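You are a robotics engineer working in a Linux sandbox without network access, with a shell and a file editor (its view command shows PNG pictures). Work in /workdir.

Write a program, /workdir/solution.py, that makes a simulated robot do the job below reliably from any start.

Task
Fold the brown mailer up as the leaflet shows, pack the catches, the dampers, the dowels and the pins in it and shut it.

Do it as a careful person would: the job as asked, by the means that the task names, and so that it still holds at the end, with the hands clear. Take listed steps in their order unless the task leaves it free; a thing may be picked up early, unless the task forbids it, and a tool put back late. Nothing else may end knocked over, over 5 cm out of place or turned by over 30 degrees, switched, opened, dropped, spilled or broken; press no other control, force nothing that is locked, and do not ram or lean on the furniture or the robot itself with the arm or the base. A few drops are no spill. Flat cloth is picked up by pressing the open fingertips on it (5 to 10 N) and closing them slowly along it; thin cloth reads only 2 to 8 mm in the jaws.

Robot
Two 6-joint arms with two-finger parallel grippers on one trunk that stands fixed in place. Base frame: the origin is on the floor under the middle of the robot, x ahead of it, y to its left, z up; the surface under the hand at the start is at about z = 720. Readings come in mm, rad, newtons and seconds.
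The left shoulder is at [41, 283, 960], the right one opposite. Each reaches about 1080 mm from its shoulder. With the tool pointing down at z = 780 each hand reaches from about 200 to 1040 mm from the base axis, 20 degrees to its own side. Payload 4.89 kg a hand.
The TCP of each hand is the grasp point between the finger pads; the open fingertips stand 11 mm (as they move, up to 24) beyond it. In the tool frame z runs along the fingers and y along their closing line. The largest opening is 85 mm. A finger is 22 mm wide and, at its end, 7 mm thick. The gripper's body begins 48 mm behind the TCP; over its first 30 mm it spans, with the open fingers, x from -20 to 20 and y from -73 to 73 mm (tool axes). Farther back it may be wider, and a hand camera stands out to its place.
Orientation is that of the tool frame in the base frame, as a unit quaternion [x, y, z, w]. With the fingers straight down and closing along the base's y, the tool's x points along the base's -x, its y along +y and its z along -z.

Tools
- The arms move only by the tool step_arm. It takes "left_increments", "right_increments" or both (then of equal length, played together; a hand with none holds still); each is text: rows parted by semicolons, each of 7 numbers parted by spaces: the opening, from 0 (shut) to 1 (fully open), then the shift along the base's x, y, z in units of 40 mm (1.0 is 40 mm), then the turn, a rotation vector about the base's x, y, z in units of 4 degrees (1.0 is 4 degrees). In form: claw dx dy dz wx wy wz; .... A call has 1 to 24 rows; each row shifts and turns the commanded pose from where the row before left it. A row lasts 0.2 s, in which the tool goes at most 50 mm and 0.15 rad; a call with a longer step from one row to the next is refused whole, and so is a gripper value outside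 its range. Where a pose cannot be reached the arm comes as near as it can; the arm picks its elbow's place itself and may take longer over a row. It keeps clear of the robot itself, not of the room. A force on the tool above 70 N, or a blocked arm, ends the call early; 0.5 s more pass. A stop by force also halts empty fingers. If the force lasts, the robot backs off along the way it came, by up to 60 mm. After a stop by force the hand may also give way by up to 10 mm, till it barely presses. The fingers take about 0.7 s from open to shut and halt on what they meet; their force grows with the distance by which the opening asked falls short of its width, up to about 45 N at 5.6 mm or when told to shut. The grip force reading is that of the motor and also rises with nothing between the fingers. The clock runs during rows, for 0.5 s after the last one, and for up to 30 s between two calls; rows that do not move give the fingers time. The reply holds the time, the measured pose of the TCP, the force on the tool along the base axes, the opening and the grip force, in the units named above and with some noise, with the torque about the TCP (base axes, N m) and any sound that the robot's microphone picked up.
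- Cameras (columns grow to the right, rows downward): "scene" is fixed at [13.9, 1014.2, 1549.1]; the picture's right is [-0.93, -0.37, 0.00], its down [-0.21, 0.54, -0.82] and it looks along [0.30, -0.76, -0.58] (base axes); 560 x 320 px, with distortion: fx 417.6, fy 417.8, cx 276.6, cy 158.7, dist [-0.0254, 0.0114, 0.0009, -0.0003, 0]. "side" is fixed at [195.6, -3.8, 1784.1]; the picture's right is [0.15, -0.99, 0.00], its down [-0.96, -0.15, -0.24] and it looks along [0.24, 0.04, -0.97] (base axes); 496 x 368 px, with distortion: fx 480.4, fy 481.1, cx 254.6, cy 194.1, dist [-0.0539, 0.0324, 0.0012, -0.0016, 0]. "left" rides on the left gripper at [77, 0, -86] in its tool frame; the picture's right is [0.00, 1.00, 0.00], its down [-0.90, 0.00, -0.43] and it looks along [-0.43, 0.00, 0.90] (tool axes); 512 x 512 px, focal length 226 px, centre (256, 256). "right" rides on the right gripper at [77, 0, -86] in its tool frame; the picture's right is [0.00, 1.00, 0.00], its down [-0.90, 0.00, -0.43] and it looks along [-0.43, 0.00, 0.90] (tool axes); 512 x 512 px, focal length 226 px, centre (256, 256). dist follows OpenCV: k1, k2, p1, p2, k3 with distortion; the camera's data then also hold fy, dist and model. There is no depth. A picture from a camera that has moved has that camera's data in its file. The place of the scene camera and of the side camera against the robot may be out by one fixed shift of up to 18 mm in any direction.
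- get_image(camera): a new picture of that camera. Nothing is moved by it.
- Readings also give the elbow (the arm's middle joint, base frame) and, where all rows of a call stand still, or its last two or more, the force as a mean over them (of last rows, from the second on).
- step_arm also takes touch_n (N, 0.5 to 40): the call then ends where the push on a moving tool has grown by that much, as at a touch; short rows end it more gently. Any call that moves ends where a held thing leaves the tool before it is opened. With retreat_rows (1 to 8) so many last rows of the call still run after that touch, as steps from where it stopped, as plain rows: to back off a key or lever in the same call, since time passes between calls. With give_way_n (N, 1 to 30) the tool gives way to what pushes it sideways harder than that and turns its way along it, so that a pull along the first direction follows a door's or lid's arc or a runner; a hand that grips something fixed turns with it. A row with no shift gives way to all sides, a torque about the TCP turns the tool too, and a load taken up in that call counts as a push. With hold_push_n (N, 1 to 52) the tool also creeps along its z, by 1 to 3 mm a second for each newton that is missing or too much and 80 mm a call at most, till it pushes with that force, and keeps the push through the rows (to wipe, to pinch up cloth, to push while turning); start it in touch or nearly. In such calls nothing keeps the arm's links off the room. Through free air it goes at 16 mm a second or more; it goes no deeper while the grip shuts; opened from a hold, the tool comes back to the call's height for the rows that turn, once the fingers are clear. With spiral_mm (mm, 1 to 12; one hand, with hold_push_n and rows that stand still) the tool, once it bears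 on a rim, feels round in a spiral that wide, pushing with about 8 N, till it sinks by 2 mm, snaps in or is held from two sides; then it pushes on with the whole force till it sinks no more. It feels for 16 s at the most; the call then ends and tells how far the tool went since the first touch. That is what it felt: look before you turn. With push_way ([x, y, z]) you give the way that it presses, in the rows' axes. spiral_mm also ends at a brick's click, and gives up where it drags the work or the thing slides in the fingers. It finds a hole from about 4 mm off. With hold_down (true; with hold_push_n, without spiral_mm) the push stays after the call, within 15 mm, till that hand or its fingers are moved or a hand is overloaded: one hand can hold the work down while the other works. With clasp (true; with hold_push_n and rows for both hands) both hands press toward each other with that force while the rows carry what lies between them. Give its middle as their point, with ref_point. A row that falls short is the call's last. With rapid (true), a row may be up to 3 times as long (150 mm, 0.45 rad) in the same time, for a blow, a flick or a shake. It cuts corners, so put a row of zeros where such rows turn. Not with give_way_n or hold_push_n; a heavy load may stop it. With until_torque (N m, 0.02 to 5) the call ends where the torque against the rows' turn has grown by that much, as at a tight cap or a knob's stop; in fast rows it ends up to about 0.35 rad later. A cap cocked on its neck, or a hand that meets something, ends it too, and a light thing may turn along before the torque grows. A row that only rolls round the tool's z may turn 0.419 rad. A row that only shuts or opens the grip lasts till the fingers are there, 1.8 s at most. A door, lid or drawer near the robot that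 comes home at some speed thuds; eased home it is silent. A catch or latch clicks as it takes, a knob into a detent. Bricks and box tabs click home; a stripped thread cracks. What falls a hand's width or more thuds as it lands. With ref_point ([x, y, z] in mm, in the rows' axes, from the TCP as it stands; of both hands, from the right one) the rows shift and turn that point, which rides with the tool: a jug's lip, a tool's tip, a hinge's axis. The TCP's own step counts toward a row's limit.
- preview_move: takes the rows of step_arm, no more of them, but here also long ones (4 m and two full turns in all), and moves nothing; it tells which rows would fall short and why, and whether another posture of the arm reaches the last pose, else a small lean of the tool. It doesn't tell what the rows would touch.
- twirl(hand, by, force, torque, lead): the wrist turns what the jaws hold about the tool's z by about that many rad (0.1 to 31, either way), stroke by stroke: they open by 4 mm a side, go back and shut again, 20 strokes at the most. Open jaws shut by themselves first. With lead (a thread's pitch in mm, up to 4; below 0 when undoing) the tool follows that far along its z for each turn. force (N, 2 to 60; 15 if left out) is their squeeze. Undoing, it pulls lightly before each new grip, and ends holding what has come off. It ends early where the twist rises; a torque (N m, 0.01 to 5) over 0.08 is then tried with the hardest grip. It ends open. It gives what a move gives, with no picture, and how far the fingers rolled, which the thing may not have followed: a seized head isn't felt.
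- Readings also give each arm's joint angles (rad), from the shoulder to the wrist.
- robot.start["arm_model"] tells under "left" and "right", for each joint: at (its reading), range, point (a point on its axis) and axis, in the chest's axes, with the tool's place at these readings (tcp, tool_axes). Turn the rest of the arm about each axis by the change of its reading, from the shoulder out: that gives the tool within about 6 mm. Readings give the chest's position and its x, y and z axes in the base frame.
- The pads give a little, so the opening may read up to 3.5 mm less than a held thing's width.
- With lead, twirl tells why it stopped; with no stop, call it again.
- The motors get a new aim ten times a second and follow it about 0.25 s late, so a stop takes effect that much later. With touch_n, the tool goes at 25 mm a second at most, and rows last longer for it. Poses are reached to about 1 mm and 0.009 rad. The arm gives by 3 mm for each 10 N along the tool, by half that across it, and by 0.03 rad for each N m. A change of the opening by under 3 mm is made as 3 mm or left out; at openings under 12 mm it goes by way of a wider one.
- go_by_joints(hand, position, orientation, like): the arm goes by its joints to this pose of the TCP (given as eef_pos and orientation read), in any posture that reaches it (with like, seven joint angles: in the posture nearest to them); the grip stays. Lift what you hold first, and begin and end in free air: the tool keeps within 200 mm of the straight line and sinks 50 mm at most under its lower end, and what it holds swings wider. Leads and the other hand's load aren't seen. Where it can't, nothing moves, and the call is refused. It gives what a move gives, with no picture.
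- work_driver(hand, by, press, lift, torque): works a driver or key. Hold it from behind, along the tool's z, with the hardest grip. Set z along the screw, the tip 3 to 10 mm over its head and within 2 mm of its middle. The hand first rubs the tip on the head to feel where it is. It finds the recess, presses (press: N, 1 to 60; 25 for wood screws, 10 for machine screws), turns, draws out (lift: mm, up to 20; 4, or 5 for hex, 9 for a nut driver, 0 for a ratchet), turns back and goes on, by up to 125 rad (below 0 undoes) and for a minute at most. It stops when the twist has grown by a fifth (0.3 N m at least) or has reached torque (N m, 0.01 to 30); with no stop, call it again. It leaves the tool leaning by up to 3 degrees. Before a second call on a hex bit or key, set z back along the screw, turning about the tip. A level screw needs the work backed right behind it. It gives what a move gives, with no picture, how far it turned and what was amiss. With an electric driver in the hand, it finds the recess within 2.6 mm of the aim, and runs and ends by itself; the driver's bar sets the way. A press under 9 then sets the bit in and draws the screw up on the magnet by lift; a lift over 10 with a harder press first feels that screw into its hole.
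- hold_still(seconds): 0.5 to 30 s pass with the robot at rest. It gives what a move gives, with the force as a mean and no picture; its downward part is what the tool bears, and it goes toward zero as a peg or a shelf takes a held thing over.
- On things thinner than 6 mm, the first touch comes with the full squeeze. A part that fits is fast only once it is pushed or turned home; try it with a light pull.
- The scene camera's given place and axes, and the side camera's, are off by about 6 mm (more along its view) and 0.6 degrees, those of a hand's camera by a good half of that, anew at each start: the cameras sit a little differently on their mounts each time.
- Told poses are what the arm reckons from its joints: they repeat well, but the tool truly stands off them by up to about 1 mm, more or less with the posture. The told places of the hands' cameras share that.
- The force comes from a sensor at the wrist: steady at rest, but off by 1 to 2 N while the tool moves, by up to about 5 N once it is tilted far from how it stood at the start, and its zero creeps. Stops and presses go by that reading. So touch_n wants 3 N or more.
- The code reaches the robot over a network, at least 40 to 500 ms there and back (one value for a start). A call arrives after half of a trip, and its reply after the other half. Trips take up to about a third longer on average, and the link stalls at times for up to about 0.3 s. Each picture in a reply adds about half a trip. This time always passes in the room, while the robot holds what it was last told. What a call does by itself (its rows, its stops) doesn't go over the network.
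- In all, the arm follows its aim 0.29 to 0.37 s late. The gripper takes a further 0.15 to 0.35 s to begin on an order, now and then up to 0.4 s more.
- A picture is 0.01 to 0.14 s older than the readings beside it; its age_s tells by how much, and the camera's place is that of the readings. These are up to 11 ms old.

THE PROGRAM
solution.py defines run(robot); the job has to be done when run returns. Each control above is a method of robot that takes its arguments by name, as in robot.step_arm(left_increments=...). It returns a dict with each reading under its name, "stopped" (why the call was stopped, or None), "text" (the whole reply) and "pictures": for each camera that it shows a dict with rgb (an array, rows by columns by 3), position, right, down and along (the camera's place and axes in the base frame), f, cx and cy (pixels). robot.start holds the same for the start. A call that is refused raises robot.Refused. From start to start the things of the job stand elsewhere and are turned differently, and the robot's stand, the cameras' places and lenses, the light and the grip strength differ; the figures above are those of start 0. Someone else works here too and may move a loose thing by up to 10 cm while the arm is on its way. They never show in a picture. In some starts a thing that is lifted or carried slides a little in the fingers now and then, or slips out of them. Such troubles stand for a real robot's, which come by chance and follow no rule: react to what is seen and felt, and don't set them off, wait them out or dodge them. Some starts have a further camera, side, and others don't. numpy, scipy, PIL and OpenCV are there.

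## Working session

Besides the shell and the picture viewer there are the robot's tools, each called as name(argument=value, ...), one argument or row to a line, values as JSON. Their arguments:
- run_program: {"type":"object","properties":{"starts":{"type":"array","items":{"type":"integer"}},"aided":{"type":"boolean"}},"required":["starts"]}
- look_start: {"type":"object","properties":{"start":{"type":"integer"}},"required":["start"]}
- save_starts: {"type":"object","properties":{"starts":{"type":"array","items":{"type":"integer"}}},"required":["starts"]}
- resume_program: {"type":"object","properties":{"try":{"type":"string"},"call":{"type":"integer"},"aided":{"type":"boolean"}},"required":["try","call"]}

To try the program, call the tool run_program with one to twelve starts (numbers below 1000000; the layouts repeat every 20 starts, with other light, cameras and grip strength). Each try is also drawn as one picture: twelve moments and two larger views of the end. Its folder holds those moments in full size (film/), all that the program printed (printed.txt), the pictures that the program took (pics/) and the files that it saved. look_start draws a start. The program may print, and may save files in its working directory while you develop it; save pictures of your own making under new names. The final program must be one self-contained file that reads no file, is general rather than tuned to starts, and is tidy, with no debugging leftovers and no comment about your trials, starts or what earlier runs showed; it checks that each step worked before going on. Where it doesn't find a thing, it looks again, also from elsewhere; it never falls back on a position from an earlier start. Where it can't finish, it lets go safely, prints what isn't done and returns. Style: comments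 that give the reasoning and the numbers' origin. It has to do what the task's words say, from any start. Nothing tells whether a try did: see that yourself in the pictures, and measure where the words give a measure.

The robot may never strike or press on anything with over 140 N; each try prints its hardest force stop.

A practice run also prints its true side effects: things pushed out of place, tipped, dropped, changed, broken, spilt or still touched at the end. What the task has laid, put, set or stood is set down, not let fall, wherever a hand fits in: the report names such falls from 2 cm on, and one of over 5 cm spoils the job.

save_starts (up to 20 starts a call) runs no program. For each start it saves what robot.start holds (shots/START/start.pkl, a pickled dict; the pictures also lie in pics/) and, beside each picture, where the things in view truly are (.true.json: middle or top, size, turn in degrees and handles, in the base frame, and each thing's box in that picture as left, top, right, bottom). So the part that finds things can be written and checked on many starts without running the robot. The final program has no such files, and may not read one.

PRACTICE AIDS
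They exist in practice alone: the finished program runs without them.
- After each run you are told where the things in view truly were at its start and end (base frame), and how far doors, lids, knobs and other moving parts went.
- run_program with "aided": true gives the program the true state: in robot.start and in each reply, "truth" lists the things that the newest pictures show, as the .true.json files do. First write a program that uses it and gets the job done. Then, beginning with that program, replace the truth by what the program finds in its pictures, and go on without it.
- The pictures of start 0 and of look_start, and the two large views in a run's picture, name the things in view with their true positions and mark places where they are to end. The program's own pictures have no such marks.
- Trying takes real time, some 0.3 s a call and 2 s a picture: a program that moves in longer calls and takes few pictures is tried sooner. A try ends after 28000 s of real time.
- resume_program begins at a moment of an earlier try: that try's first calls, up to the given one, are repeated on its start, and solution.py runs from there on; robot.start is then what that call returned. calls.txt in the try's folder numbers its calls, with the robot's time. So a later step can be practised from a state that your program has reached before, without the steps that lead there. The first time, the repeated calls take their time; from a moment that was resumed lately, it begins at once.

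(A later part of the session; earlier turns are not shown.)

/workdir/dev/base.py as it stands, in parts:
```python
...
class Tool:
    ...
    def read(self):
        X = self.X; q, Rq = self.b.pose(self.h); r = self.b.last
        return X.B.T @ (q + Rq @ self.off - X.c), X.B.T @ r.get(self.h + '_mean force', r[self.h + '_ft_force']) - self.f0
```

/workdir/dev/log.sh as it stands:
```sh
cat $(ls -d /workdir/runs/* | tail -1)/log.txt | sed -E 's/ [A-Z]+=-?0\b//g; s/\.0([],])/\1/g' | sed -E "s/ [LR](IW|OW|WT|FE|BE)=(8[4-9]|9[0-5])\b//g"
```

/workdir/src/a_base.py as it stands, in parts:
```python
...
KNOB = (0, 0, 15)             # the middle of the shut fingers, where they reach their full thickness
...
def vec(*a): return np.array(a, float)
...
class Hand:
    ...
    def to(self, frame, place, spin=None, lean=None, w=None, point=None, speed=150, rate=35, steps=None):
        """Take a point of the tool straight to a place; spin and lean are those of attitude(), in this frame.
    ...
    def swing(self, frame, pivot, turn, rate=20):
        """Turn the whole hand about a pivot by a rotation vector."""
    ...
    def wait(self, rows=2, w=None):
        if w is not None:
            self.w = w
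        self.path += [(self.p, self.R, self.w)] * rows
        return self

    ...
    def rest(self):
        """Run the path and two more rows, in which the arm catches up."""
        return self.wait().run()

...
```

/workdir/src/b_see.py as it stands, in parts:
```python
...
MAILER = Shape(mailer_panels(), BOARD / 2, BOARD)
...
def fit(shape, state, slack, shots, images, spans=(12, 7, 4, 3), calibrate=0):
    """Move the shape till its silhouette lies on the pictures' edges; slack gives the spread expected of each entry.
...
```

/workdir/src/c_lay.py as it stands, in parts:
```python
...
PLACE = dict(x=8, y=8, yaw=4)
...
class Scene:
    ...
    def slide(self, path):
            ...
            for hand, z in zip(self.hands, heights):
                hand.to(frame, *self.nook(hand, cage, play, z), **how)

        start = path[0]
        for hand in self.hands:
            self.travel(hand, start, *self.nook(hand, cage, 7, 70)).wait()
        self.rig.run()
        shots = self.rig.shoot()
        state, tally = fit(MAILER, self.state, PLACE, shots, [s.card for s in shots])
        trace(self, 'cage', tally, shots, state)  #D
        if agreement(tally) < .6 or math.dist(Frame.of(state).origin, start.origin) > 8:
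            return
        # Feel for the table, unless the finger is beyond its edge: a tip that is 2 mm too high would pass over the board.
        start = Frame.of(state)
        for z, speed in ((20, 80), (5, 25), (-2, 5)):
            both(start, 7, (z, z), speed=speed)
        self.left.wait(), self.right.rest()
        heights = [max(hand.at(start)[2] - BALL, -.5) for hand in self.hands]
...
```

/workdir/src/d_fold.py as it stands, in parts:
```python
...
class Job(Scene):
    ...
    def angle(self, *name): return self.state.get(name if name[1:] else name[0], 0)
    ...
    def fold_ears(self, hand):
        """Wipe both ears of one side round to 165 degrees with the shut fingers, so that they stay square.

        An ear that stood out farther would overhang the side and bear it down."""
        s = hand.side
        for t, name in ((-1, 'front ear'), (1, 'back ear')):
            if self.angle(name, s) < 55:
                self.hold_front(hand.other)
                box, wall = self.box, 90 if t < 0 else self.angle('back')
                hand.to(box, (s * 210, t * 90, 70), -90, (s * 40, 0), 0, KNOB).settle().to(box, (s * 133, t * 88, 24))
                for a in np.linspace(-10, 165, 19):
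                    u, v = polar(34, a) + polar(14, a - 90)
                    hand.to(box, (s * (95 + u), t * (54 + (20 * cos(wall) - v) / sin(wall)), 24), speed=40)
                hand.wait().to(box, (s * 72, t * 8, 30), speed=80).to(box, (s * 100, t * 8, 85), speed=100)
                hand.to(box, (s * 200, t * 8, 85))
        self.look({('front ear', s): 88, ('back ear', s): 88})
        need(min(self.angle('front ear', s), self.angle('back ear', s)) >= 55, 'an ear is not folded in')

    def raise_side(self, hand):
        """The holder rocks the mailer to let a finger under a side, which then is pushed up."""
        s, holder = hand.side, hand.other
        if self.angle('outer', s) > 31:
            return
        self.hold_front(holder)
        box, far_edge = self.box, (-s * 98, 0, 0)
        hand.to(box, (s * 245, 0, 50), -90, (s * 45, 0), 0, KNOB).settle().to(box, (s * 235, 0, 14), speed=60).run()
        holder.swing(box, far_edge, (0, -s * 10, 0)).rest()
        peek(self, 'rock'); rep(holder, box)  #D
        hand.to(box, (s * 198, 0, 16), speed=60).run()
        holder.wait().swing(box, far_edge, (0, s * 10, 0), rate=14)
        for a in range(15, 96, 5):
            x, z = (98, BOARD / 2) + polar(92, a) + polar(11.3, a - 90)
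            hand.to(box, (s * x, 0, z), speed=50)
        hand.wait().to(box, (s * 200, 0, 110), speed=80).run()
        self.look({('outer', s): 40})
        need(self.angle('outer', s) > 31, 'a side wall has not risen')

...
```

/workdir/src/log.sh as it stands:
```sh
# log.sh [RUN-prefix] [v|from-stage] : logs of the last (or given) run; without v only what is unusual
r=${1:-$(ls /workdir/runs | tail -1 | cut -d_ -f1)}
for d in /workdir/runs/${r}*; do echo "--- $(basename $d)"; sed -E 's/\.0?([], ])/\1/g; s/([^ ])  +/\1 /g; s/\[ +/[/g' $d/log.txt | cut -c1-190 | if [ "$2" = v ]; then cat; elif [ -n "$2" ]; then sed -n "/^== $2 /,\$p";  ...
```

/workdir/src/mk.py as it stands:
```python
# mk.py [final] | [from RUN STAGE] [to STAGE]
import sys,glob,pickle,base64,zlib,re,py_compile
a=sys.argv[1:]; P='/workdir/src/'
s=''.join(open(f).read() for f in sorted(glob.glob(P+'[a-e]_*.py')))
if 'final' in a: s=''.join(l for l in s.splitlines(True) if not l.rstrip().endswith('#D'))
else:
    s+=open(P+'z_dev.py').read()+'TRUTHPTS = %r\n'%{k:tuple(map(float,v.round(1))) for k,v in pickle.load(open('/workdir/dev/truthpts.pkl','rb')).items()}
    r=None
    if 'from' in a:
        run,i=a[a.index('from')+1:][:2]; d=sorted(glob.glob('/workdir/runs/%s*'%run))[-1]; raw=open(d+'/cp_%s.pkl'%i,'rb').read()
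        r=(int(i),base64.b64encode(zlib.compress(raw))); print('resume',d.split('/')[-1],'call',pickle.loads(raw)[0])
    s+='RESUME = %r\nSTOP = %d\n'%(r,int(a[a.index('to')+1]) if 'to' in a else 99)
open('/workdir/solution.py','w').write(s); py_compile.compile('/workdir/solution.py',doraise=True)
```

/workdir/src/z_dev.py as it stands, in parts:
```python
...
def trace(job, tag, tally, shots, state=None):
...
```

View /tmp/w.png

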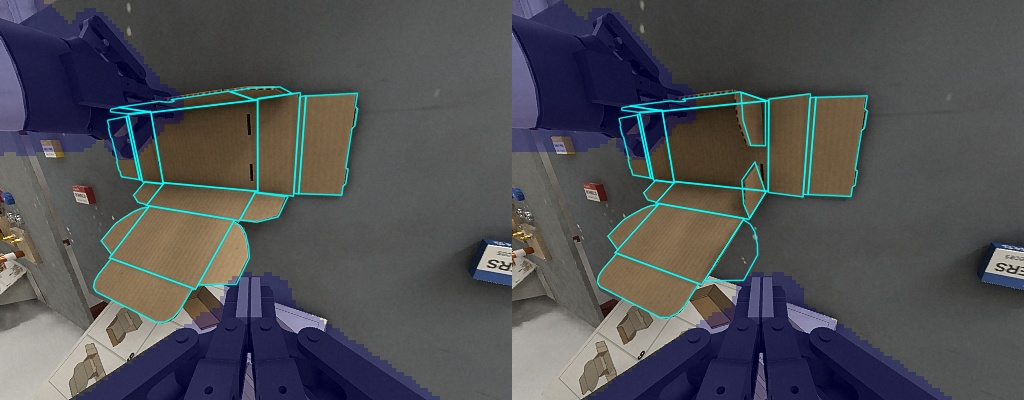

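```bash
cd /workdir; python3 - <<'E'
import re
def sub(f,a,b):
    s=open(f).read(); assert s.count(a)==1,(f,a,s.count(a)); open(f,'w').write(s.replace(a,b))
sub('src/c_lay.py',"""        state, tally = fit(MAILER, self.state, PLACE, shots, [s.card for s in shots])
        trace(self, 'cage'""","""        state, tally = fit(MAILER, self.state, PLACE, shots, [s.card for s in shots], calibrate=.3)
        trace(self, 'cage'""")
sub('src/d_fold.py',"""        An ear that stood out farther would overhang the side and bear it down.\"\"\"""","""        An ear that stood out farther would overhang the side and bear it down. With a lean of 50 degrees the hand's
        upper knuckle passes 20 mm outside the lid's wing.\"\"\"""")
sub('src/d_fold.py',"hand.to(box, (s * 210, t * 90, 70), -90, (s * 40, 0), 0, KNOB)","hand.to(box, (s * 210, t * 90, 70), -90, (s * 50, 0), 0, KNOB)")
sub('src/d_fold.py',"""        box, far_edge = self.box, (-s * 98, 0, 0)
""","""        # The mailer tips about the far side's crease if that side is up, else about its end: a pinch can't bend it.
        box, far = self.box, 98 if self.angle('outer', -s) > 20 else 213
        pivot, rock = (-s * far, 0, 0), vec(0, -s * math.degrees(55 / (far + 213)), 0)
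""")
sub('src/d_fold.py',"holder.swing(box, far_edge, (0, -s * 10, 0)).rest()","holder.swing(box, pivot, rock, rate=12).rest()")
sub('src/d_fold.py',"holder.wait().swing(box, far_edge, (0, s * 10, 0), rate=14)","holder.wait().swing(box, pivot, -rock, rate=1.4 * abs(rock[1]))")
E
python3 src/mk.py; grep -n "left the tool" -B4 -A6 runs/060_start25/log.txt | grep -A8 -B4 "SNAG" | cut -c1-160 | head -40; grep -n "slip\|drop\|fell" runs/060_start25/*.txt | head
```

```text
94-== 12 packing the pins at call 230
95-#233 pins [ 813.9 -278.3   78.2] q 0.99 0.92 [-0.6 -0.2  9.  -0.2  0. ]
96-grip pins 52.1 21.1
97:NOTE #237 ['r16 (right hand): the held thing left the tool]
98-SNAG packing the pins: lost the pins.
99-#243 snag  [-1.  -1.6  1.1] 
100-#250 look [541.   -1.6 -90.5] ag 0.92 [ 0.6 -0.5 -0.4]  
101-#257 pins [ 598.1 -241.5   86.7] q 1.01 0.92 [-1.5 -0.   9.  -0.7  0. ]
102-grip pins 52.1 21.5
103-  r put [-0.5  0.3 -0.3] F [ 0.  0. -0.] 52.1
```

run_program(
  starts=[22,39,30,24,26,31],
  aided=true,
)

```text
start 22: the program ran to its end; ended at 408 s after 174 calls; force stops 0; side effects: none; picture: runs/061_start22/film.png
truly, at the start (base frame, mm): brown mailer middle [589.0, 59.0, 721.0], turned 138.0 degrees; catches middle [547.0, 315.0, 729.0], turned 77.0 degrees; brown mailer inside top [587.0, 56.0, 723.0], turned 138.0 degrees; dampers middle [689.0, 275.0, 729.0], turned -37.0 degrees; dowels middle [546.0, -398.0, 729.0], turned -127.0 degrees; pins middle [628.0, -331.0, 729.0], turned -77.0 degrees; brown mailer left lid wing middle [561.0, -133.0, 721.0], turned to 0.0 degrees (shut 90.0, open 0.0); brown mailer left back ear middle [624.0, -79.0, 721.0], turned to 0.0 degrees (shut 90.0, open 0.0); brown mailer tuck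 flap middle [431.0, -118.0, 721.0], turned to -0.0 degrees (shut 90.0, open 0.0); brown mailer lid middle [482.0, -61.0, 721.0], turned to -0.0 degrees (shut 90.0, open 0.0); brown mailer left inner wall middle [729.0, -65.0, 721.0], turned to 0.0 degrees (shut 90.0, open 0.0); brown mailer left wall top middle [706.0, -45.0, 721.0], turned to 0.0 degrees (shut 90.0, open 0.0); brown mailer back wall middle [535.0, -2.0, 721.0], turned to -0.0 degrees (shut 90.0, open 0.0); brown mailer right front ear middle [554.0, 198.0, 721.0], turned to -0.0 degrees (shut 90.0, open 0.0); brown mailer left outer wall middle [683.0, -25.0, 721.0], turned to -0.0 degrees (shut 90.0, open 0.0); brown mailer front wall middle [644.0, 120.0, 721.0], turned to 0.0 degrees (shut 90.0, open 0.0)
truly, at the end (base frame, mm): brown mailer middle [510.0, -64.0, 721.0], turned -76.0 degrees; catches middle [598.0, 350.0, 729.0], turned 91.0 degrees; brown mailer inside top [514.0, -63.0, 723.0], turned -76.0 degrees; dampers middle [689.0, 275.0, 729.0], turned -37.0 degrees; dowels middle [546.0, -398.0, 729.0], turned -127.0 degrees; pins middle [628.0, -331.0, 729.0], turned -77.0 degrees; brown mailer right lid wing middle [640.0, -143.0, 816.0], turned to 0.1 degrees (shut 90.0, open 0.0); brown mailer right inner wall middle [536.0, -167.0, 779.0], turned to 64.6 degrees (shut 90.0, open 0.0); brown mailer right wall top middle [542.0, -193.0, 768.0], turned to 46.5 degrees (shut 90.0, open 0.0); brown mailer right back ear middle [578.0, -147.0, 756.0], turned to 85.8 degrees (shut 90.0, open 0.0); brown mailer left lid wing middle [588.0, 65.0, 816.0], turned to 0.2 degrees (shut 90.0, open 0.0); brown mailer right outer wall middle [538.0, -177.0, 743.0], turned to 51.1 degrees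 (shut 90.0, open 0.0); brown mailer right front ear middle [493.0, -168.0, 755.0], turned to 85.9 degrees (shut 90.0, open 0.0); brown mailer tuck flap middle [651.0, -30.0, 881.0], turned to -1.2 degrees (shut 90.0, open 0.0); brown mailer lid middle [614.0, -39.0, 815.0], turned to -0.6 degrees (shut 90.0, open 0.0); brown mailer left inner wall middle [466.0, 116.0, 738.0], turned to 0.6 degrees (shut 90.0, open 0.0)
truly, parts that move: brown mailer left lid wing turns from 90 (shut) to 0 (open) degrees: 0 at the start, 0 to 0.2 on the way, 0.2 at the end; brown mailer left back ear turns from 90 (shut) to 0 (open) degrees: 0 at the start, 0 to 168.7 on the way, 87.3 at the end; brown mailer tuck flap turns from 90 (shut) to 0 (open) degrees: -0 at the start, -1.3 to 0.1 on the way, -1.2 at the end; brown mailer lid turns from 90 (shut) to 0 (open) degrees: -0 at the start, -0.6 to 3.8 on the way, -0.6 at the end; brown mailer left inner wall turns from 90 (shut) to 0 (open) degrees: 0 at the start, 0 to 5.7 on the way, 0.6 at the end; brown mailer left wall top turns from 90 (shut) to 0 (open) degrees: 0 at the start, 0 to 6.8 on the way, 0.4 at the end; brown mailer back wall turns from 90 (shut) to 0 (open) degrees: -0 at the start, -0 to 134.3 on the way, 61.1 at the end; brown mailer right front ear turns from 90 (shut) to 0 (open) degrees: -0 at the start, -0.3 to 164.7 on the way, 85.9 at the end

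start 39: the program ran to its end; ended at 744 s after 292 calls; force stops 0; side effects: none; picture: runs/061_start39/film.png
truly, at the start (base frame, mm): brown mailer middle [472.0, -94.0, 721.0], turned 20.0 degrees; catches middle [391.0, 368.0, 729.0], turned -116.0 degrees; brown mailer inside top [471.0, -90.0, 723.0], turned 20.0 degrees; dampers middle [525.0, 344.0, 729.0], turned -27.0 degrees; dowels middle [534.0, -358.0, 729.0], turned 105.0 degrees; pins middle [357.0, -382.0, 729.0], turned 144.0 degrees; brown mailer front wall middle [500.0, -170.0, 721.0], turned to 0.0 degrees (shut 90.0, open 0.0); brown mailer left front ear middle [388.0, -210.0, 721.0], turned to -0.0 degrees (shut 90.0, open 0.0); brown mailer right front ear middle [611.0, -128.0, 721.0], turned to -0.0 degrees (shut 90.0, open 0.0); brown mailer left outer wall middle [354.0, -137.0, 721.0], turned to -0.0 degrees (shut 90.0, open 0.0); brown mailer left wall top middle [325.0, -148.0, 721.0], turned to 0.0 degrees (shut 90.0, open 0.0); brown mailer right outer wall middle [590.0, -50.0, 721.0], turned to -0.0 degrees (shut 90.0, open 0.0); brown mailer left inner wall middle [296.0, -158.0, 721.0], turned to 0.0 degrees (shut 90.0, open 0.0); brown mailer right wall top middle [619.0, -40.0, 721.0], turned to 0.0 degrees (shut 90.0, open 0.0); brown mailer back wall middle [444.0, -17.0, 721.0], turned to -0.0 degrees (shut 90.0, open 0.0); brown mailer right lid wing middle [517.0, 95.0, 721.0], turned to 0.0 degrees (shut 90.0, open 0.0)
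truly, at the end (base frame, mm): brown mailer middle [484.0, 4.0, 721.0], turned -88.0 degrees; catches middle [463.0, 37.0, 732.0], turned -87.0 degrees; brown mailer left wall top middle [480.0, 99.0, 777.0], turned to 88.4 degrees (shut 90.0, open 0.0); brown mailer right wall top middle [488.0, -92.0, 777.0], turned to 87.3 degrees (shut 90.0, open 0.0); brown mailer left outer wall middle [480.0, 102.0, 749.0], turned to 89.5 degrees (shut 90.0, open 0.0); brown mailer right outer wall middle [488.0, -95.0, 749.0], turned to 89.5 degrees (shut 90.0, open 0.0); brown mailer left inner wall middle [480.0, 95.0, 750.0], turned to 90.9 degrees (shut 90.0, open 0.0); brown mailer right inner wall middle [488.0, -88.0, 750.0], turned to 91.9 degrees (shut 90.0, open 0.0); brown mailer left lid wing middle [481.0, 90.0, 755.0], turned to 92.7 degrees (shut 90.0, open 0.0); brown mailer right lid wing middle [487.0, -79.0, 755.0], turned to 103.3 degrees (shut 90.0, open 0.0); brown mailer back wall middle [537.0, 6.0, 749.0], turned to 91.3 degrees (shut 90.0, open 0.0); brown mailer lid middle [484.0, 4.0, 775.0], turned to 90.8 degrees (shut 90.0, open 0.0); brown mailer tuck flap middle [433.0, 2.0, 749.0], turned to 88.8 degrees (shut 90.0, open 0.0); brown mailer front wall middle [430.0, 1.0, 749.0], turned to 89.1 degrees (shut 90.0, open 0.0); mailer leaflet middle [802.0, 11.0, 853.0], turned -89.0 degrees
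truly, parts that move: brown mailer front wall turns from 90 (shut) to 0 (open) degrees: 0 at the start, 0 to 94.3 on the way, 89.1 at the end; brown mailer left front ear turns from 90 (shut) to 0 (open) degrees: -0 at the start, -0.4 to 167.9 on the way, 89.5 at the end; brown mailer right front ear turns from 90 (shut) to 0 (open) degrees: -0 at the start, -0.4 to 165.5 on the way, 89.5 at the end; brown mailer left outer wall turns from 90 (shut) to 0 (open) degrees: -0 at the start, -0.1 to 90.5 on the way, 89.5 at the end; brown mailer left wall top turns from 90 (shut) to 0 (open) degrees: 0 at the start, 0 to 99.1 on the way, 88.4 at the end; brown mailer right outer wall turns from 90 (shut) to 0 (open) degrees: -0 at the start, -0.3 to 90.5 on the way, 89.5 at the end; brown mailer left inner wall turns from 90 (shut) to 0 (open) degrees: 0 at the start, 0 to 104.4 on the way, 90.9 at the end; brown mailer right wall top turns from 90 (shut) to 0 (open) degrees: 0 at the start, 0 to 98.7 on the way, 87.3 at the end

start 30: the program ran to its end; ended at 732 s after 278 calls; force stops 0; side effects: none; picture: runs/061_start30/film.png
truly, at the start (base frame, mm): brown mailer middle [555.0, 110.0, 721.0], turned -120.0 degrees; catches middle [816.0, 228.0, 729.0], turned 131.0 degrees; brown mailer inside top [558.0, 108.0, 723.0], turned -120.0 degrees; dampers middle [476.0, 379.0, 729.0], turned 97.0 degrees; dowels middle [687.0, -183.0, 729.0], turned 16.0 degrees; pins middle [575.0, -169.0, 729.0], turned 33.0 degrees; brown mailer right lid wing middle [641.0, -64.0, 721.0], turned to 0.0 degrees (shut 90.0, open 0.0); brown mailer right back ear middle [564.0, -33.0, 721.0], turned to 0.0 degrees (shut 90.0, open 0.0); brown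 mailer left inner wall middle [649.0, 272.0, 721.0], turned to 0.0 degrees (shut 90.0, open 0.0); brown mailer left wall top middle [633.0, 246.0, 721.0], turned to 0.0 degrees (shut 90.0, open 0.0); brown mailer left outer wall middle [618.0, 219.0, 721.0], turned to -0.0 degrees (shut 90.0, open 0.0); brown mailer left front ear middle [545.0, 253.0, 721.0], turned to -0.0 degrees (shut 90.0, open 0.0); brown mailer lid middle [694.0, 29.0, 721.0], turned to -0.0 degrees (shut 90.0, open 0.0); brown mailer right wall top middle [476.0, -25.0, 721.0], turned to 0.0 degrees (shut 90.0, open 0.0); brown mailer right inner wall middle [461.0, -52.0, 721.0], turned to 0.0 degrees (shut 90.0, open 0.0); brown mailer right outer wall middle [491.0, 1.0, 721.0], turned to -0.0 degrees (shut 90.0, open 0.0)
truly, at the end (base frame, mm): brown mailer middle [506.0, 0.0, 721.0], turned -89.0 degrees; brown mailer left wall top middle [504.0, 96.0, 777.0], turned to 89.8 degrees (shut 90.0, open 0.0); brown mailer right wall top middle [507.0, -95.0, 777.0], turned to 86.1 degrees (shut 90.0, open 0.0); brown mailer left outer wall middle [504.0, 99.0, 749.0], turned to 89.5 degrees (shut 90.0, open 0.0); brown mailer right outer wall middle [507.0, -98.0, 749.0], turned to 89.5 degrees (shut 90.0, open 0.0); brown mailer left inner wall middle [505.0, 92.0, 750.0], turned to 89.5 degrees (shut 90.0, open 0.0); brown mailer left lid wing middle [505.0, 87.0, 754.0], turned to 92.1 degrees (shut 90.0, open 0.0); brown mailer right inner wall middle [507.0, -91.0, 750.0], turned to 93.2 degrees (shut 90.0, open 0.0); brown mailer right lid wing middle [507.0, -82.0, 755.0], turned to 103.3 degrees (shut 90.0, open 0.0); brown mailer back wall middle [559.0, 1.0, 749.0], turned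 to 91.3 degrees (shut 90.0, open 0.0); brown mailer lid middle [506.0, 0.0, 774.0], turned to 91.0 degrees (shut 90.0, open 0.0); brown mailer tuck flap middle [454.0, 0.0, 748.0], turned to 88.6 degrees (shut 90.0, open 0.0); brown mailer front wall middle [451.0, 0.0, 749.0], turned to 89.1 degrees (shut 90.0, open 0.0); mailer leaflet middle [959.0, -70.0, 853.0], turned -88.0 degrees
truly, parts that move: brown mailer right lid wing turns from 90 (shut) to 0 (open) degrees: 0 at the start, 0 to 172 on the way, 103.3 at the end; brown mailer right back ear turns from 90 (shut) to 0 (open) degrees: 0 at the start, -0.1 to 162.9 on the way, 89.5 at the end; brown mailer left inner wall turns from 90 (shut) to 0 (open) degrees: 0 at the start, 0 to 108.8 on the way, 89.5 at the end; brown mailer left wall top turns from 90 (shut) to 0 (open) degrees: 0 at the start, 0 to 99.4 on the way, 89.8 at the end; brown mailer left outer wall turns from 90 (shut) to 0 (open) degrees: -0 at the start, -0.2 to 90.5 on the way, 89.5 at the end; brown mailer left front ear turns from 90 (shut) to 0 (open) degrees: -0 at the start, -0.3 to 165 on the way, 89.5 at the end; brown mailer lid turns from 90 (shut) to 0 (open) degrees: -0 at the start, -1.3 to 91 on the way, 91 at the end; brown mailer right wall top turns from 90 (shut) to 0 (open) degrees: 0 at the start, 0 to 99.4 on the way, 86.1 at the end

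start 24: the program ran to its end; ended at 822 s after 305 calls; force stops 0; side effects: none; picture: runs/061_start24/film.png
truly, at the start (base frame, mm): brown mailer middle [511.0, -73.0, 721.0], turned -80.0 degrees; catches middle [450.0, 235.0, 729.0], turned 142.0 degrees; brown mailer inside top [515.0, -72.0, 723.0], turned -80.0 degrees; dampers middle [744.0, 174.0, 729.0], turned -170.0 degrees; dowels middle [652.0, -251.0, 729.0], turned 2.0 degrees; pins middle [537.0, -405.0, 729.0], turned 90.0 degrees; brown mailer left inner wall middle [479.0, 112.0, 721.0], turned to 0.0 degrees (shut 90.0, open 0.0); brown mailer left back ear middle [570.0, 58.0, 721.0], turned to 0.0 degrees (shut 90.0, open 0.0); brown mailer left lid wing middle [653.0, 61.0, 721.0], turned to 0.0 degrees (shut 90.0, open 0.0); brown mailer left wall top middle [484.0, 82.0, 721.0], turned to 0.0 degrees (shut 90.0, open 0.0); brown mailer left outer wall middle [490.0, 51.0, 721.0], turned to -0.0 degrees (shut 90.0, open 0.0); brown mailer right inner wall middle [544.0, -257.0, 721.0], turned to 0.0 degrees (shut 90.0, open 0.0); brown mailer right wall top middle [539.0, -227.0, 721.0], turned to 0.0 degrees (shut 90.0, open 0.0); brown mailer right outer wall middle [533.0, -197.0, 721.0], turned to -0.0 degrees (shut 90.0, open 0.0); brown mailer left front ear middle [412.0, 30.0, 721.0], turned to -0.0 degrees (shut 90.0, open 0.0); brown mailer right back ear middle [611.0, -175.0, 721.0], turned to 0.0 degrees (shut 90.0, open 0.0)
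truly, at the end (base frame, mm): brown mailer middle [505.0, -3.0, 721.0], turned -91.0 degrees; brown mailer left wall top middle [507.0, 93.0, 777.0], turned to 87.6 degrees (shut 90.0, open 0.0); brown mailer right wall top middle [504.0, -98.0, 777.0], turned to 89.1 degrees (shut 90.0, open 0.0); brown mailer left outer wall middle [507.0, 96.0, 749.0], turned to 89.5 degrees (shut 90.0, open 0.0); brown mailer right outer wall middle [504.0, -101.0, 749.0], turned to 89.5 degrees (shut 90.0, open 0.0); brown mailer left inner wall middle [507.0, 89.0, 750.0], turned to 91.6 degrees (shut 90.0, open 0.0); brown mailer right inner wall middle [504.0, -94.0, 750.0], turned to 90.1 degrees (shut 90.0, open 0.0); brown mailer left lid wing middle [507.0, 83.0, 756.0], turned to 93.6 degrees (shut 90.0, open 0.0); brown mailer right lid wing middle [504.0, -85.0, 756.0], turned to 103.3 degrees (shut 90.0, open 0.0); brown mailer back wall middle [559.0, -3.0, 749.0], turned to 91.2 degrees (shut 90.0, open 0.0); brown mailer lid middle [506.0, -3.0, 775.0], turned to 89.9 degrees (shut 90.0, open 0.0); brown mailer tuck flap middle [454.0, -2.0, 750.0], turned to 89.7 degrees (shut 90.0, open 0.0); brown mailer front wall middle [451.0, -2.0, 749.0], turned to 89.2 degrees (shut 90.0, open 0.0); mailer leaflet middle [939.0, -147.0, 853.0], turned -98.0 degrees
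truly, parts that move: brown mailer left inner wall turns from 90 (shut) to 0 (open) degrees: 0 at the start, -0.1 to 109.4 on the way, 91.6 at the end; brown mailer left back ear turns from 90 (shut) to 0 (open) degrees: 0 at the start, 0 to 162.6 on the way, 89.5 at the end; brown mailer left lid wing turns from 90 (shut) to 0 (open) degrees: 0 at the start, 0 to 172 on the way, 93.6 at the end; brown mailer left wall top turns from 90 (shut) to 0 (open) degrees: 0 at the start, -0.3 to 99.4 on the way, 87.6 at the end; brown mailer left outer wall turns from 90 (shut) to 0 (open) degrees: -0 at the start, -0.3 to 90.5 on the way, 89.5 at the end; brown mailer right inner wall turns from 90 (shut) to 0 (open) degrees: 0 at the start, 0 to 109.8 on the way, 90.1 at the end; brown mailer right wall top turns from 90 (shut) to 0 (open) degrees: 0 at the start, 0 to 99.4 on the way, 89.1 at the end; brown mailer right outer wall turns from 90 (shut) to 0 (open) degrees: -0 at the start, -0.4 to 90.5 on the way, 89.5 at the end

start 26: the program ran to its end; ended at 747 s after 291 calls; force stops 0; side effects: none; picture: runs/061_start26/film.png
truly, at the start (base frame, mm): brown mailer middle [492.0, 56.0, 721.0], turned -60.0 degrees; catches middle [671.0, 322.0, 729.0], turned -42.0 degrees; brown mailer inside top [495.0, 58.0, 723.0], turned -60.0 degrees; dampers middle [468.0, 431.0, 729.0], turned -145.0 degrees; dowels middle [718.0, -94.0, 729.0], turned 144.0 degrees; pins middle [520.0, -360.0, 729.0], turned -132.0 degrees; brown mailer right wall top middle [569.0, -80.0, 721.0], turned to 0.0 degrees (shut 90.0, open 0.0); brown mailer right inner wall middle [584.0, -107.0, 721.0], turned to 0.0 degrees (shut 90.0, open 0.0);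 brown mailer right outer wall middle [554.0, -54.0, 721.0], turned to -0.0 degrees (shut 90.0, open 0.0); brown mailer right front ear middle [481.0, -87.0, 721.0], turned to -0.0 degrees (shut 90.0, open 0.0); brown mailer left lid wing middle [580.0, 229.0, 721.0], turned to 0.0 degrees (shut 90.0, open 0.0); brown mailer right back ear middle [620.0, -8.0, 721.0], turned to 0.0 degrees (shut 90.0, open 0.0); mailer leaflet middle [865.0, 179.0, 853.0], turned -80.0 degrees; brown mailer tuck flap middle [699.0, 173.0, 721.0], turned to -0.0 degrees (shut 90.0, open 0.0); brown mailer left back ear middle [503.0, 199.0, 721.0], turned to 0.0 degrees (shut 90.0, open 0.0); brown mailer lid middle [632.0, 136.0, 721.0], turned to -0.0 degrees (shut 90.0, open 0.0)
truly, at the end (base frame, mm): brown mailer middle [482.0, 5.0, 721.0], turned -88.0 degrees; brown mailer left wall top middle [479.0, 100.0, 777.0], turned to 89.1 degrees (shut 90.0, open 0.0); brown mailer right wall top middle [485.0, -90.0, 777.0], turned to 88.6 degrees (shut 90.0, open 0.0); brown mailer left outer wall middle [479.0, 104.0, 749.0], turned to 89.5 degrees (shut 90.0, open 0.0); brown mailer right outer wall middle [485.0, -93.0, 749.0], turned to 89.5 degrees (shut 90.0, open 0.0); brown mailer left inner wall middle [479.0, 96.0, 750.0], turned to 90.2 degrees (shut 90.0, open 0.0); brown mailer left lid wing middle [480.0, 91.0, 755.0], turned to 92.5 degrees (shut 90.0, open 0.0); brown mailer right inner wall middle [485.0, -86.0, 750.0], turned to 90.7 degrees (shut 90.0, open 0.0); brown mailer right lid wing middle [485.0, -77.0, 755.0], turned to 103.3 degrees (shut 90.0, open 0.0); brown mailer back wall middle [535.0, 7.0, 749.0], turned to 91.3 degrees (shut 90.0, open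 0.0); brown mailer lid middle [482.0, 5.0, 775.0], turned to 90.7 degrees (shut 90.0, open 0.0); brown mailer tuck flap middle [431.0, 3.0, 749.0], turned to 88.9 degrees (shut 90.0, open 0.0); brown mailer front wall middle [428.0, 3.0, 749.0], turned to 89.1 degrees (shut 90.0, open 0.0); mailer leaflet middle [865.0, 179.0, 853.0], turned -80.0 degrees
truly, parts that move: brown mailer right wall top turns from 90 (shut) to 0 (open) degrees: 0 at the start, 0 to 99.4 on the way, 88.6 at the end; brown mailer right inner wall turns from 90 (shut) to 0 (open) degrees: 0 at the start, 0 to 109.4 on the way, 90.7 at the end; brown mailer right outer wall turns from 90 (shut) to 0 (open) degrees: -0 at the start, -0.3 to 90.5 on the way, 89.5 at the end; brown mailer right front ear turns from 90 (shut) to 0 (open) degrees: -0 at the start, -0.3 to 166.6 on the way, 89.6 at the end; brown mailer left lid wing turns from 90 (shut) to 0 (open) degrees: 0 at the start, 0 to 168.1 on the way, 92.5 at the end; brown mailer right back ear turns from 90 (shut) to 0 (open) degrees: 0 at the start, -0.2 to 160.3 on the way, 89.5 at the end; brown mailer tuck flap turns from 90 (shut) to 0 (open) degrees: -0 at the start, -2 to 112.2 on the way, 88.9 at the end; brown mailer left back ear turns from 90 (shut) to 0 (open) degrees: 0 at the start, 0 to 164.3 on the way, 89.5 at the end

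start 31: the program ran to its end; ended at 705 s after 278 calls; force stops 0; side effects: none; picture: runs/061_start31/film.png
truly, at the start (base frame, mm): brown mailer middle [598.0, 119.0, 721.0], turned -126.0 degrees; catches middle [508.0, 366.0, 729.0], turned -99.0 degrees; brown mailer inside top [601.0, 117.0, 723.0], turned -126.0 degrees; dampers middle [618.0, 402.0, 729.0], turned -135.0 degrees; dowels middle [493.0, -136.0, 729.0], turned 93.0 degrees; pins middle [561.0, -262.0, 729.0], turned 94.0 degrees; brown mailer right back ear middle [593.0, -24.0, 721.0], turned to 0.0 degrees (shut 90.0, open 0.0); brown mailer right lid wing middle [666.0, -63.0, 721.0], turned to 0.0 degrees (shut 90.0, open 0.0); brown mailer right inner wall middle [488.0, -32.0, 721.0], turned to 0.0 degrees (shut 90.0, open 0.0); brown mailer right wall top middle [506.0, -7.0, 721.0], turned to 0.0 degrees (shut 90.0, open 0.0); brown mailer right outer wall middle [524.0, 17.0, 721.0], turned to -0.0 degrees (shut 90.0, open 0.0); brown mailer back wall middle [664.0, 71.0, 721.0], turned to -0.0 degrees (shut 90.0, open 0.0); brown mailer lid middle [728.0, 24.0, 721.0], turned to -0.0 degrees (shut 90.0, open 0.0); brown mailer right front ear middle [463.0, 71.0, 721.0], turned to -0.0 degrees (shut 90.0, open 0.0); brown mailer tuck flap middle [790.0, -21.0, 721.0], turned to -0.0 degrees (shut 90.0, open 0.0); brown mailer left front ear middle [603.0, 262.0, 721.0], turned to -0.0 degrees (shut 90.0, open 0.0)
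truly, at the end (base frame, mm): brown mailer middle [544.0, 0.0, 721.0], turned -90.0 degrees; brown mailer left wall top middle [543.0, 96.0, 777.0], turned to 88.7 degrees (shut 90.0, open 0.0); brown mailer right wall top middle [544.0, -95.0, 777.0], turned to 86.1 degrees (shut 90.0, open 0.0); brown mailer left outer wall middle [543.0, 99.0, 749.0], turned to 89.5 degrees (shut 90.0, open 0.0); brown mailer right outer wall middle [544.0, -98.0, 749.0], turned to 89.5 degrees (shut 90.0, open 0.0); brown mailer right inner wall middle [544.0, -91.0, 750.0], turned to 93.1 degrees (shut 90.0, open 0.0); brown mailer left inner wall middle [543.0, 92.0, 750.0], turned to 90.6 degrees (shut 90.0, open 0.0); brown mailer left lid wing middle [543.0, 86.0, 755.0], turned to 93.2 degrees (shut 90.0, open 0.0); brown mailer right lid wing middle [544.0, -82.0, 756.0], turned to 103.3 degrees (shut 90.0, open 0.0); brown mailer back wall middle [597.0, 1.0, 749.0], turned to 91.3 degrees (shut 90.0, open 0.0); brown mailer lid middle [544.0, 0.0, 775.0], turned to 90.1 degrees (shut 90.0, open 0.0); brown mailer tuck flap middle [492.0, 0.0, 750.0], turned to 89.4 degrees (shut 90.0, open 0.0); brown mailer front wall middle [489.0, 0.0, 749.0], turned to 89.1 degrees (shut 90.0, open 0.0); mailer leaflet middle [1002.0, 186.0, 853.0], turned -87.0 degrees
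truly, parts that move: brown mailer right back ear turns from 90 (shut) to 0 (open) degrees: 0 at the start, -0.2 to 164.6 on the way, 89.5 at the end; brown mailer right lid wing turns from 90 (shut) to 0 (open) degrees: 0 at the start, 0 to 172 on the way, 103.3 at the end; brown mailer right inner wall turns from 90 (shut) to 0 (open) degrees: 0 at the start, 0 to 109.9 on the way, 93.1 at the end; brown mailer right wall top turns from 90 (shut) to 0 (open) degrees: 0 at the start, 0 to 99.6 on the way, 86.1 at the end; brown mailer right outer wall turns from 90 (shut) to 0 (open) degrees: -0 at the start, -0.3 to 90.5 on the way, 89.5 at the end; brown mailer back wall turns from 90 (shut) to 0 (open) degrees: -0 at the start, -0 to 134.9 on the way, 91.3 at the end; brown mailer lid turns from 90 (shut) to 0 (open) degrees: -0 at the start, -1.7 to 90.1 on the way, 90.1 at the end; brown mailer right front ear turns from 90 (shut) to 0 (open) degrees: -0 at the start, -0.2 to 160.9 on the way, 89.5 at the end
```

```bash
cd /workdir; sh src/log.sh 061 | cut -c1-170; sh src/log.sh 061_start22 7
```

```text
--- 061_start22
#94 rock 10 [-1.4 -1.5 -0.1] FW83 LOW6
#111 rock 9 [3.2 0.6 0.2] 
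#133 deeper [0 -1.1 0.8] FW87 RBE90 RFE90 RIW22 ROW90 RWT99
#138 clamp [-0.1 2 0.1] FW82 RIW110 RWT70
#145 look [494.3 -5.4 -79.7] ag 0.41 [-62.7 0.7 -1.1] | FW86 LFE11 LIW6 LOW-3 LWT7 RIW65 ROW52 RWT46
#145 look [614.2 -46.1 -144.5] ag 0.16 [0.9 110.3 -65.9] 
SNAG locking the right side: the mailer is not where and as it should be.
#157 look [488.4 -11.9 -84.4] ag 0.20 [-55.8 -8.4 -8.4] Ba59 Lbe125 Lo119 Lw125 Ro31 | LIW1 L-1 RBE86 RFE86
#157 look [602.2 -77.9 -38.3] ag 0.13 [35.9 86.1 37.7] Li42 Fl90 Lbe25 Lo16 Lw101 Rbe85 Ro125 
SNAG locking the right side: the mailer is not where and as it should be.
#162 snag [64 20 14] 
#169 look [488.3 -15.7 -84.5] ag 0.22 [-52.1 -9.4 -8.5] Ba54 Lfe85 Lbe125 Lo118 Lw126 Ro31 
#169 look [600.5 -75.4 -38.7] ag 0.16 [32.9 85 37.3] Ba61 Li42 Fl95 Lbe20 Lo21 Lw98 Rbe85 Ro125 
SNAG locking the right side: the mailer is not where and as it should be.
#174 snag [64 20 14] 
Not done: locking the right side
--- 061_start24
#95 look [486.6 -3.4 -90.3] ag 0.73 [-0.2 -2.1 -0.1] Ba56 | BW57 FW90
#101 look [486.1 -3.4 -90.5] ag 0.77 [-0.3 -2 -0.2] Lfe90 Lbe90 | LBE85 LFE88
#119 rock 10 [-0.7 2.3 -0.4] FW83 LOW7
#136 rock 5 [8.5 1.5 -0.6] FW84
#141 look [492.1 -5.6 -91.9] ag 0.74 [-0.3 -1.8 -0.8] | FW90
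SNAG raising the left side: a side wall has not risen.
#153 look [499.6 -5 -90.7] ag 0.61 [-1 -1.5 0.3] Fl9 Lw120 
#160 rock 8 [3.1 1.4 0.1] 
#165 look [499 -6.8 -91.3] ag 0.68 [-0.2 -1.9 -0.2] Lo39 | LOW41
#182 deeper [0.1 1 0.6] FW87 RBE90 RFE90 RIW24 ROW90 RWT99
#187 clamp [0 4 0.6] FW82 RIW110 RWT70
#211 clamp [0.4 0.7 0.1] LBE90 LFE90 LIW109 LOW90 LWT71
#217 look [495.6 -6.9 -92.4] ag 0.73 [-0.2 -3.1 -0.3] | LIW92
[0.1 1.8 12 ] 0
shows dampers 0.46 [0.1 -2 ]
[0.4 0.9 12 ] 0
[0.2 1 12 ] 0
[0.5 0.2 12 ] 0
#294 bent [-0.3 1.5 0.8] BW91 L38 TF108
#297 in [-0.3 1.5 0.8] L66
The mailer is folded, packed and shut.
--- 061_start26
#99 rock 11 [-5.2 -0 -0.8] FW78
#105 look [472.6 14.8 -89.4] ag 0.71 [1.7 -0.6 -0.3] Ro33 Rw-6 | FW90 ROW22
#120 rock 10 [2.4 0.4 0.2] 
#137 rock 9 [-3.9 0.5 0.3] 
#166 deeper [-0.4 0.6 0.8] FW86 RBE90 RFE90 RIW23 ROW90 RWT99
#171 clamp [-0.7 5.5 -0.2] FW82 RIW109 RWT71 TF-2
#196 clamp [0.1 -0.1 0.1] LBE90 LIW107 LOW90 LWT73
shows catches 0.49 [0 0]
[-0.6 0.2 12 ] 0
[-0.1 0.2 12 ] 0
[-0.6 -0.6 12 ] 0
[0.9 0.4 12 ] 0
#279 bent [-0.9 -0.4 0.5] BW91 L37 TF112
#282 in [-0.9 -0.4 0.5] L66
The mailer is folded, packed and shut.
--- 061_start30
#114 rock 10 [-2 -1.2 -0.6] FW81 LOW4
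#131 rock 6 [4.9 -1.2 -0.1] FW88
#154 deeper [0 0.9 0.4] FW87 RBE90 RFE90 RIW27 ROW90 RWT99
#159 clamp [-0.6 3.9 0.3] FW82 L1 RIW110 RWT70
#183 clamp [1.2 -0.2 -0.4] LBE90 LFE90 LIW109 LOW90 LWT71
[0.2 -1.1 12 ] 0
[1.3 -0 12 ] 0
[0.2 -1.5 12 ] 0
[0.3 -1.5 12 ] 0
#266 bent [0.9 -0.6 0.1] BW91 L36 TF113
#269 in [0.9 -0.6 0.1] L65
The mailer is folded, packed and shut.
--- 061_start31
#103 rock 10 [-0.4 1 -0.1] FW83 LOW6
#120 rock 10 [1.7 1.1 0.5] 
#142 deeper [-0.4 1.8 0.4] FW87 RBE90 RFE90 RIW24 ROW90 RWT100
#147 clamp [-1.5 4.8 0.4] FW82 RIW110 RWT70
#156 look [535.9 -3.5 -91.1] ag 0.68 [0.2 -2.1 0.4] Ba120 | FW90 RIW94
#161 look [536 -3.7 -91.5] ag 0.47 [0.4 -1.8 0.1] | RWT87
#161 look [536.1 -3.6 -91.5] ag 0.49 [0.3 -1.8 0.1] 
SNAG locking the left side: the mailer is not where and as it should be.
#166 snag [-0.2 2 -0.5] 
#184 clamp [0.3 1 -0.1] LBE90 LFE90 LIW108 LOW90 LWT72
[-0.3 1.7 12 ] 0
shows dampers 0.48 [-0.1 2 ]
[0.1 1.8 12 ] 0
[-0.2 1.6 12 ] 0
[0.1 2.7 12 ] 0
#267 bent [-0.3 1.1 0.8] BW91 L38 TF109
#270 in [-0.3 1.1 0.8] L67
The mailer is folded, packed and shut.
--- 061_start39
#127 rock 10 [-2.1 -0.2 -0.6] FW84 LOW6
#144 rock 9 [2.2 0.4 0.1] 
#167 deeper [-0.5 1.5 -0 ] FW86 RBE90 RFE90 RIW24 ROW90 RWT99
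#172 clamp [-0.5 4.5 -0 ] FW82 L1 RIW109 RWT71
#197 clamp [0.3 -1.1 0.4] LBE90 LFE90 LIW104 LOW90 LWT76
[-0 0.2 12 ] 0
[0.1 0.2 12 ] 0
[-0 -2 12] 0
[0.1 -2 12 ] 0
#281 bent [-0.5 -0.5 0.3] BW91 L38 TF110
#284 in [-0.5 -0.5 0.3] L68
The mailer is folded, packed and shut.
--- 061_start22
== 7 locking the right side at call 116
sag 55.8
  l lid [0.5 1 5.5] F [-3 0 9] 3.3
#125 look [503 -9.1 -91.2] ag 0.94 [0 2 -0.2] Fr66 Ba88 | BW87 L3
#133 deeper [0 -1.1 0.8] FW87 RBE90 RFE90 RIW22 ROW90 RWT99
  r [0.4 -0.7 2.3] F [4 -5 9] 62.4
  r clamp [-0.6 -0.3 0.7] F [1 0 3] 9.3
#138 clamp [-0.1 2 0.1] FW82 RIW110 RWT70
  l front wall [-0.1 0.8 0.6] F [0 3 -2] 3.3
NOTE #143 ['r8 (right hand): the held thing left the tool]
#145 look [494.3 -5.4 -79.7] ag 0.41 [-62.7 0.7 -1.1] | FW86 LFE11 LIW6 LOW-3 LWT7 RIW65 ROW52 RWT46
#145 look [614.2 -46.1 -144.5] ag 0.16 [0.9 110.3 -65.9] 
SNAG locking the right side: the mailer is not where and as it should be.
#150 snag 11 [66.9 15.9 11.4] 
#157 look [488.4 -11.9 -84.4] ag 0.20 [-55.8 -8.4 -8.4] Ba59 Lbe125 Lo119 Lw125 Ro31 | LIW1 L-1 RBE86 RFE86
#157 look [602.2 -77.9 -38.3] ag 0.13 [35.9 86.1 37.7] Li42 Fl90 Lbe25 Lo16 Lw101 Rbe85 Ro125 
SNAG locking the right side: the mailer is not where and as it should be.
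#162 snag [64 20 14] 
#169 look [488.3 -15.7 -84.5] ag 0.22 [-52.1 -9.4 -8.5] Ba54 Lfe85 Lbe125 Lo118 Lw126 Ro31 
#169 look [600.5 -75.4 -38.7] ag 0.16 [32.9 85 37.3] Ba61 Li42 Fl95 Lbe20 Lo21 Lw98 Rbe85 Ro125 
SNAG locking the right side: the mailer is not where and as it should be.
#174 snag [64 20 14] 
Not done: locking the right side
```

```bash
cd /workdir; python3 - <<'E'
import cv2,numpy as np
a=cv2.imread('/workdir/runs/061_start24/fit_153.jpg');b=cv2.imread('/workdir/runs/061_start31/fit_161.jpg')
cv2.imwrite('/tmp/w.png',cv2.resize(np.vstack([a[30:330],b[30:330]]),None,fx=1.5,fy=1.5,interpolation=cv2.INTER_CUBIC))
E
sh src/log.sh 061_start24 v | grep -A1 survey; sh src/log.sh 061_start31 v | grep -A1 survey; sh src/log.sh 061_start31 v | grep look | cut -c1-120
```

```text
#10 survey [509.9 -73 -80.1] ag 0.98 [0.1 -1.6 -0.1] 
[-1.4 -3.9 7 0.2 0.1 0.1] [1.5 -0.6 0.4 -0.3 -0.2 0.1] 402 507 -687 [843 -140 -7] []
#10 survey [597.7 119 -126.1] ag 0.99 [0.2 0.2 -0.2] 
[1.1 -1.5 9.4 0 -0.3 0 ] [-1.7 -2.7 -6.4 -0.3 -0.1 0.5] 450 711 -492 [907 180 3] []
#79 look [534.8 -4.3 -90.3] ag 0.98 [1.2 -1.3 -0.2] Ba58 | BW57 FW90
#85 look [534.6 -4.1 -90.4] ag 0.98 [1 -1.5 -0.2] Lfe85 Lbe90 | LBE85 LFE87
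#90 look [537.1 -4.4 -90.3] ag 0.94 [1.4 -1.9 -0.3] Fr68 
#98 look [535.1 -2.3 -90.5] ag 0.90 [0.2 -2 -0.4] Rfe90 Rbe90 | BW55 RBE86 RFE84
#108 look [535.6 -1.3 -90.4] ag 0.88 [-0.7 -1.5 -0.3] Ro40 | FW90 LOW1 ROW40
#113 look [539 -2.7 -91.2] ag 0.94 [0.8 -2 -0.2] Fr67 
#125 look [538.1 -3.9 -91.6] ag 0.98 [0.9 -2 -0.3] Lo41 | LOW42
#134 look [539.2 -3.4 -91.5] ag 0.94 [0.4 -0.8 -0.5] Fr67 Ba90 | BW89
#156 look [535.9 -3.5 -91.1] ag 0.68 [0.2 -2.1 0.4] Ba120 | FW90 RIW94
#161 look [536 -3.7 -91.5] ag 0.47 [0.4 -1.8 0.1] | RWT87
#161 look [536.1 -3.6 -91.5] ag 0.49 [0.3 -1.8 0.1] 
#173 look [536.7 -4.2 -91.7] ag 0.90 [0.8 -1.2 -0.1] Ba86 
#190 look [536.1 -4.7 -92.2] ag 0.90 [0.8 -1.8 0 ] | LIW90
#195 look [535.9 -4.9 -92.2] ag 0.89 [0.9 -1.6 -0.3] | LWT89
#240 look [535.7 -4.8 -92.2] ag 0.88 [0.8 -1.8 -0.3] 
#258 look [542.7 -0.1 -90.5] ag 0.98 [-0 -1.5 -0.3] Fl51 Lw94 Rw105 | LLW93 RLW104 TF55
#275 look [541.9 0.5 -89.8] ag 0.96 [-0.2 -1.8 -0.3] Li83 Fl90 | L90 TF89
#278 look [542 0.3 -89.9] ag 0.96 [-0 -1.7 -0.4] 
```

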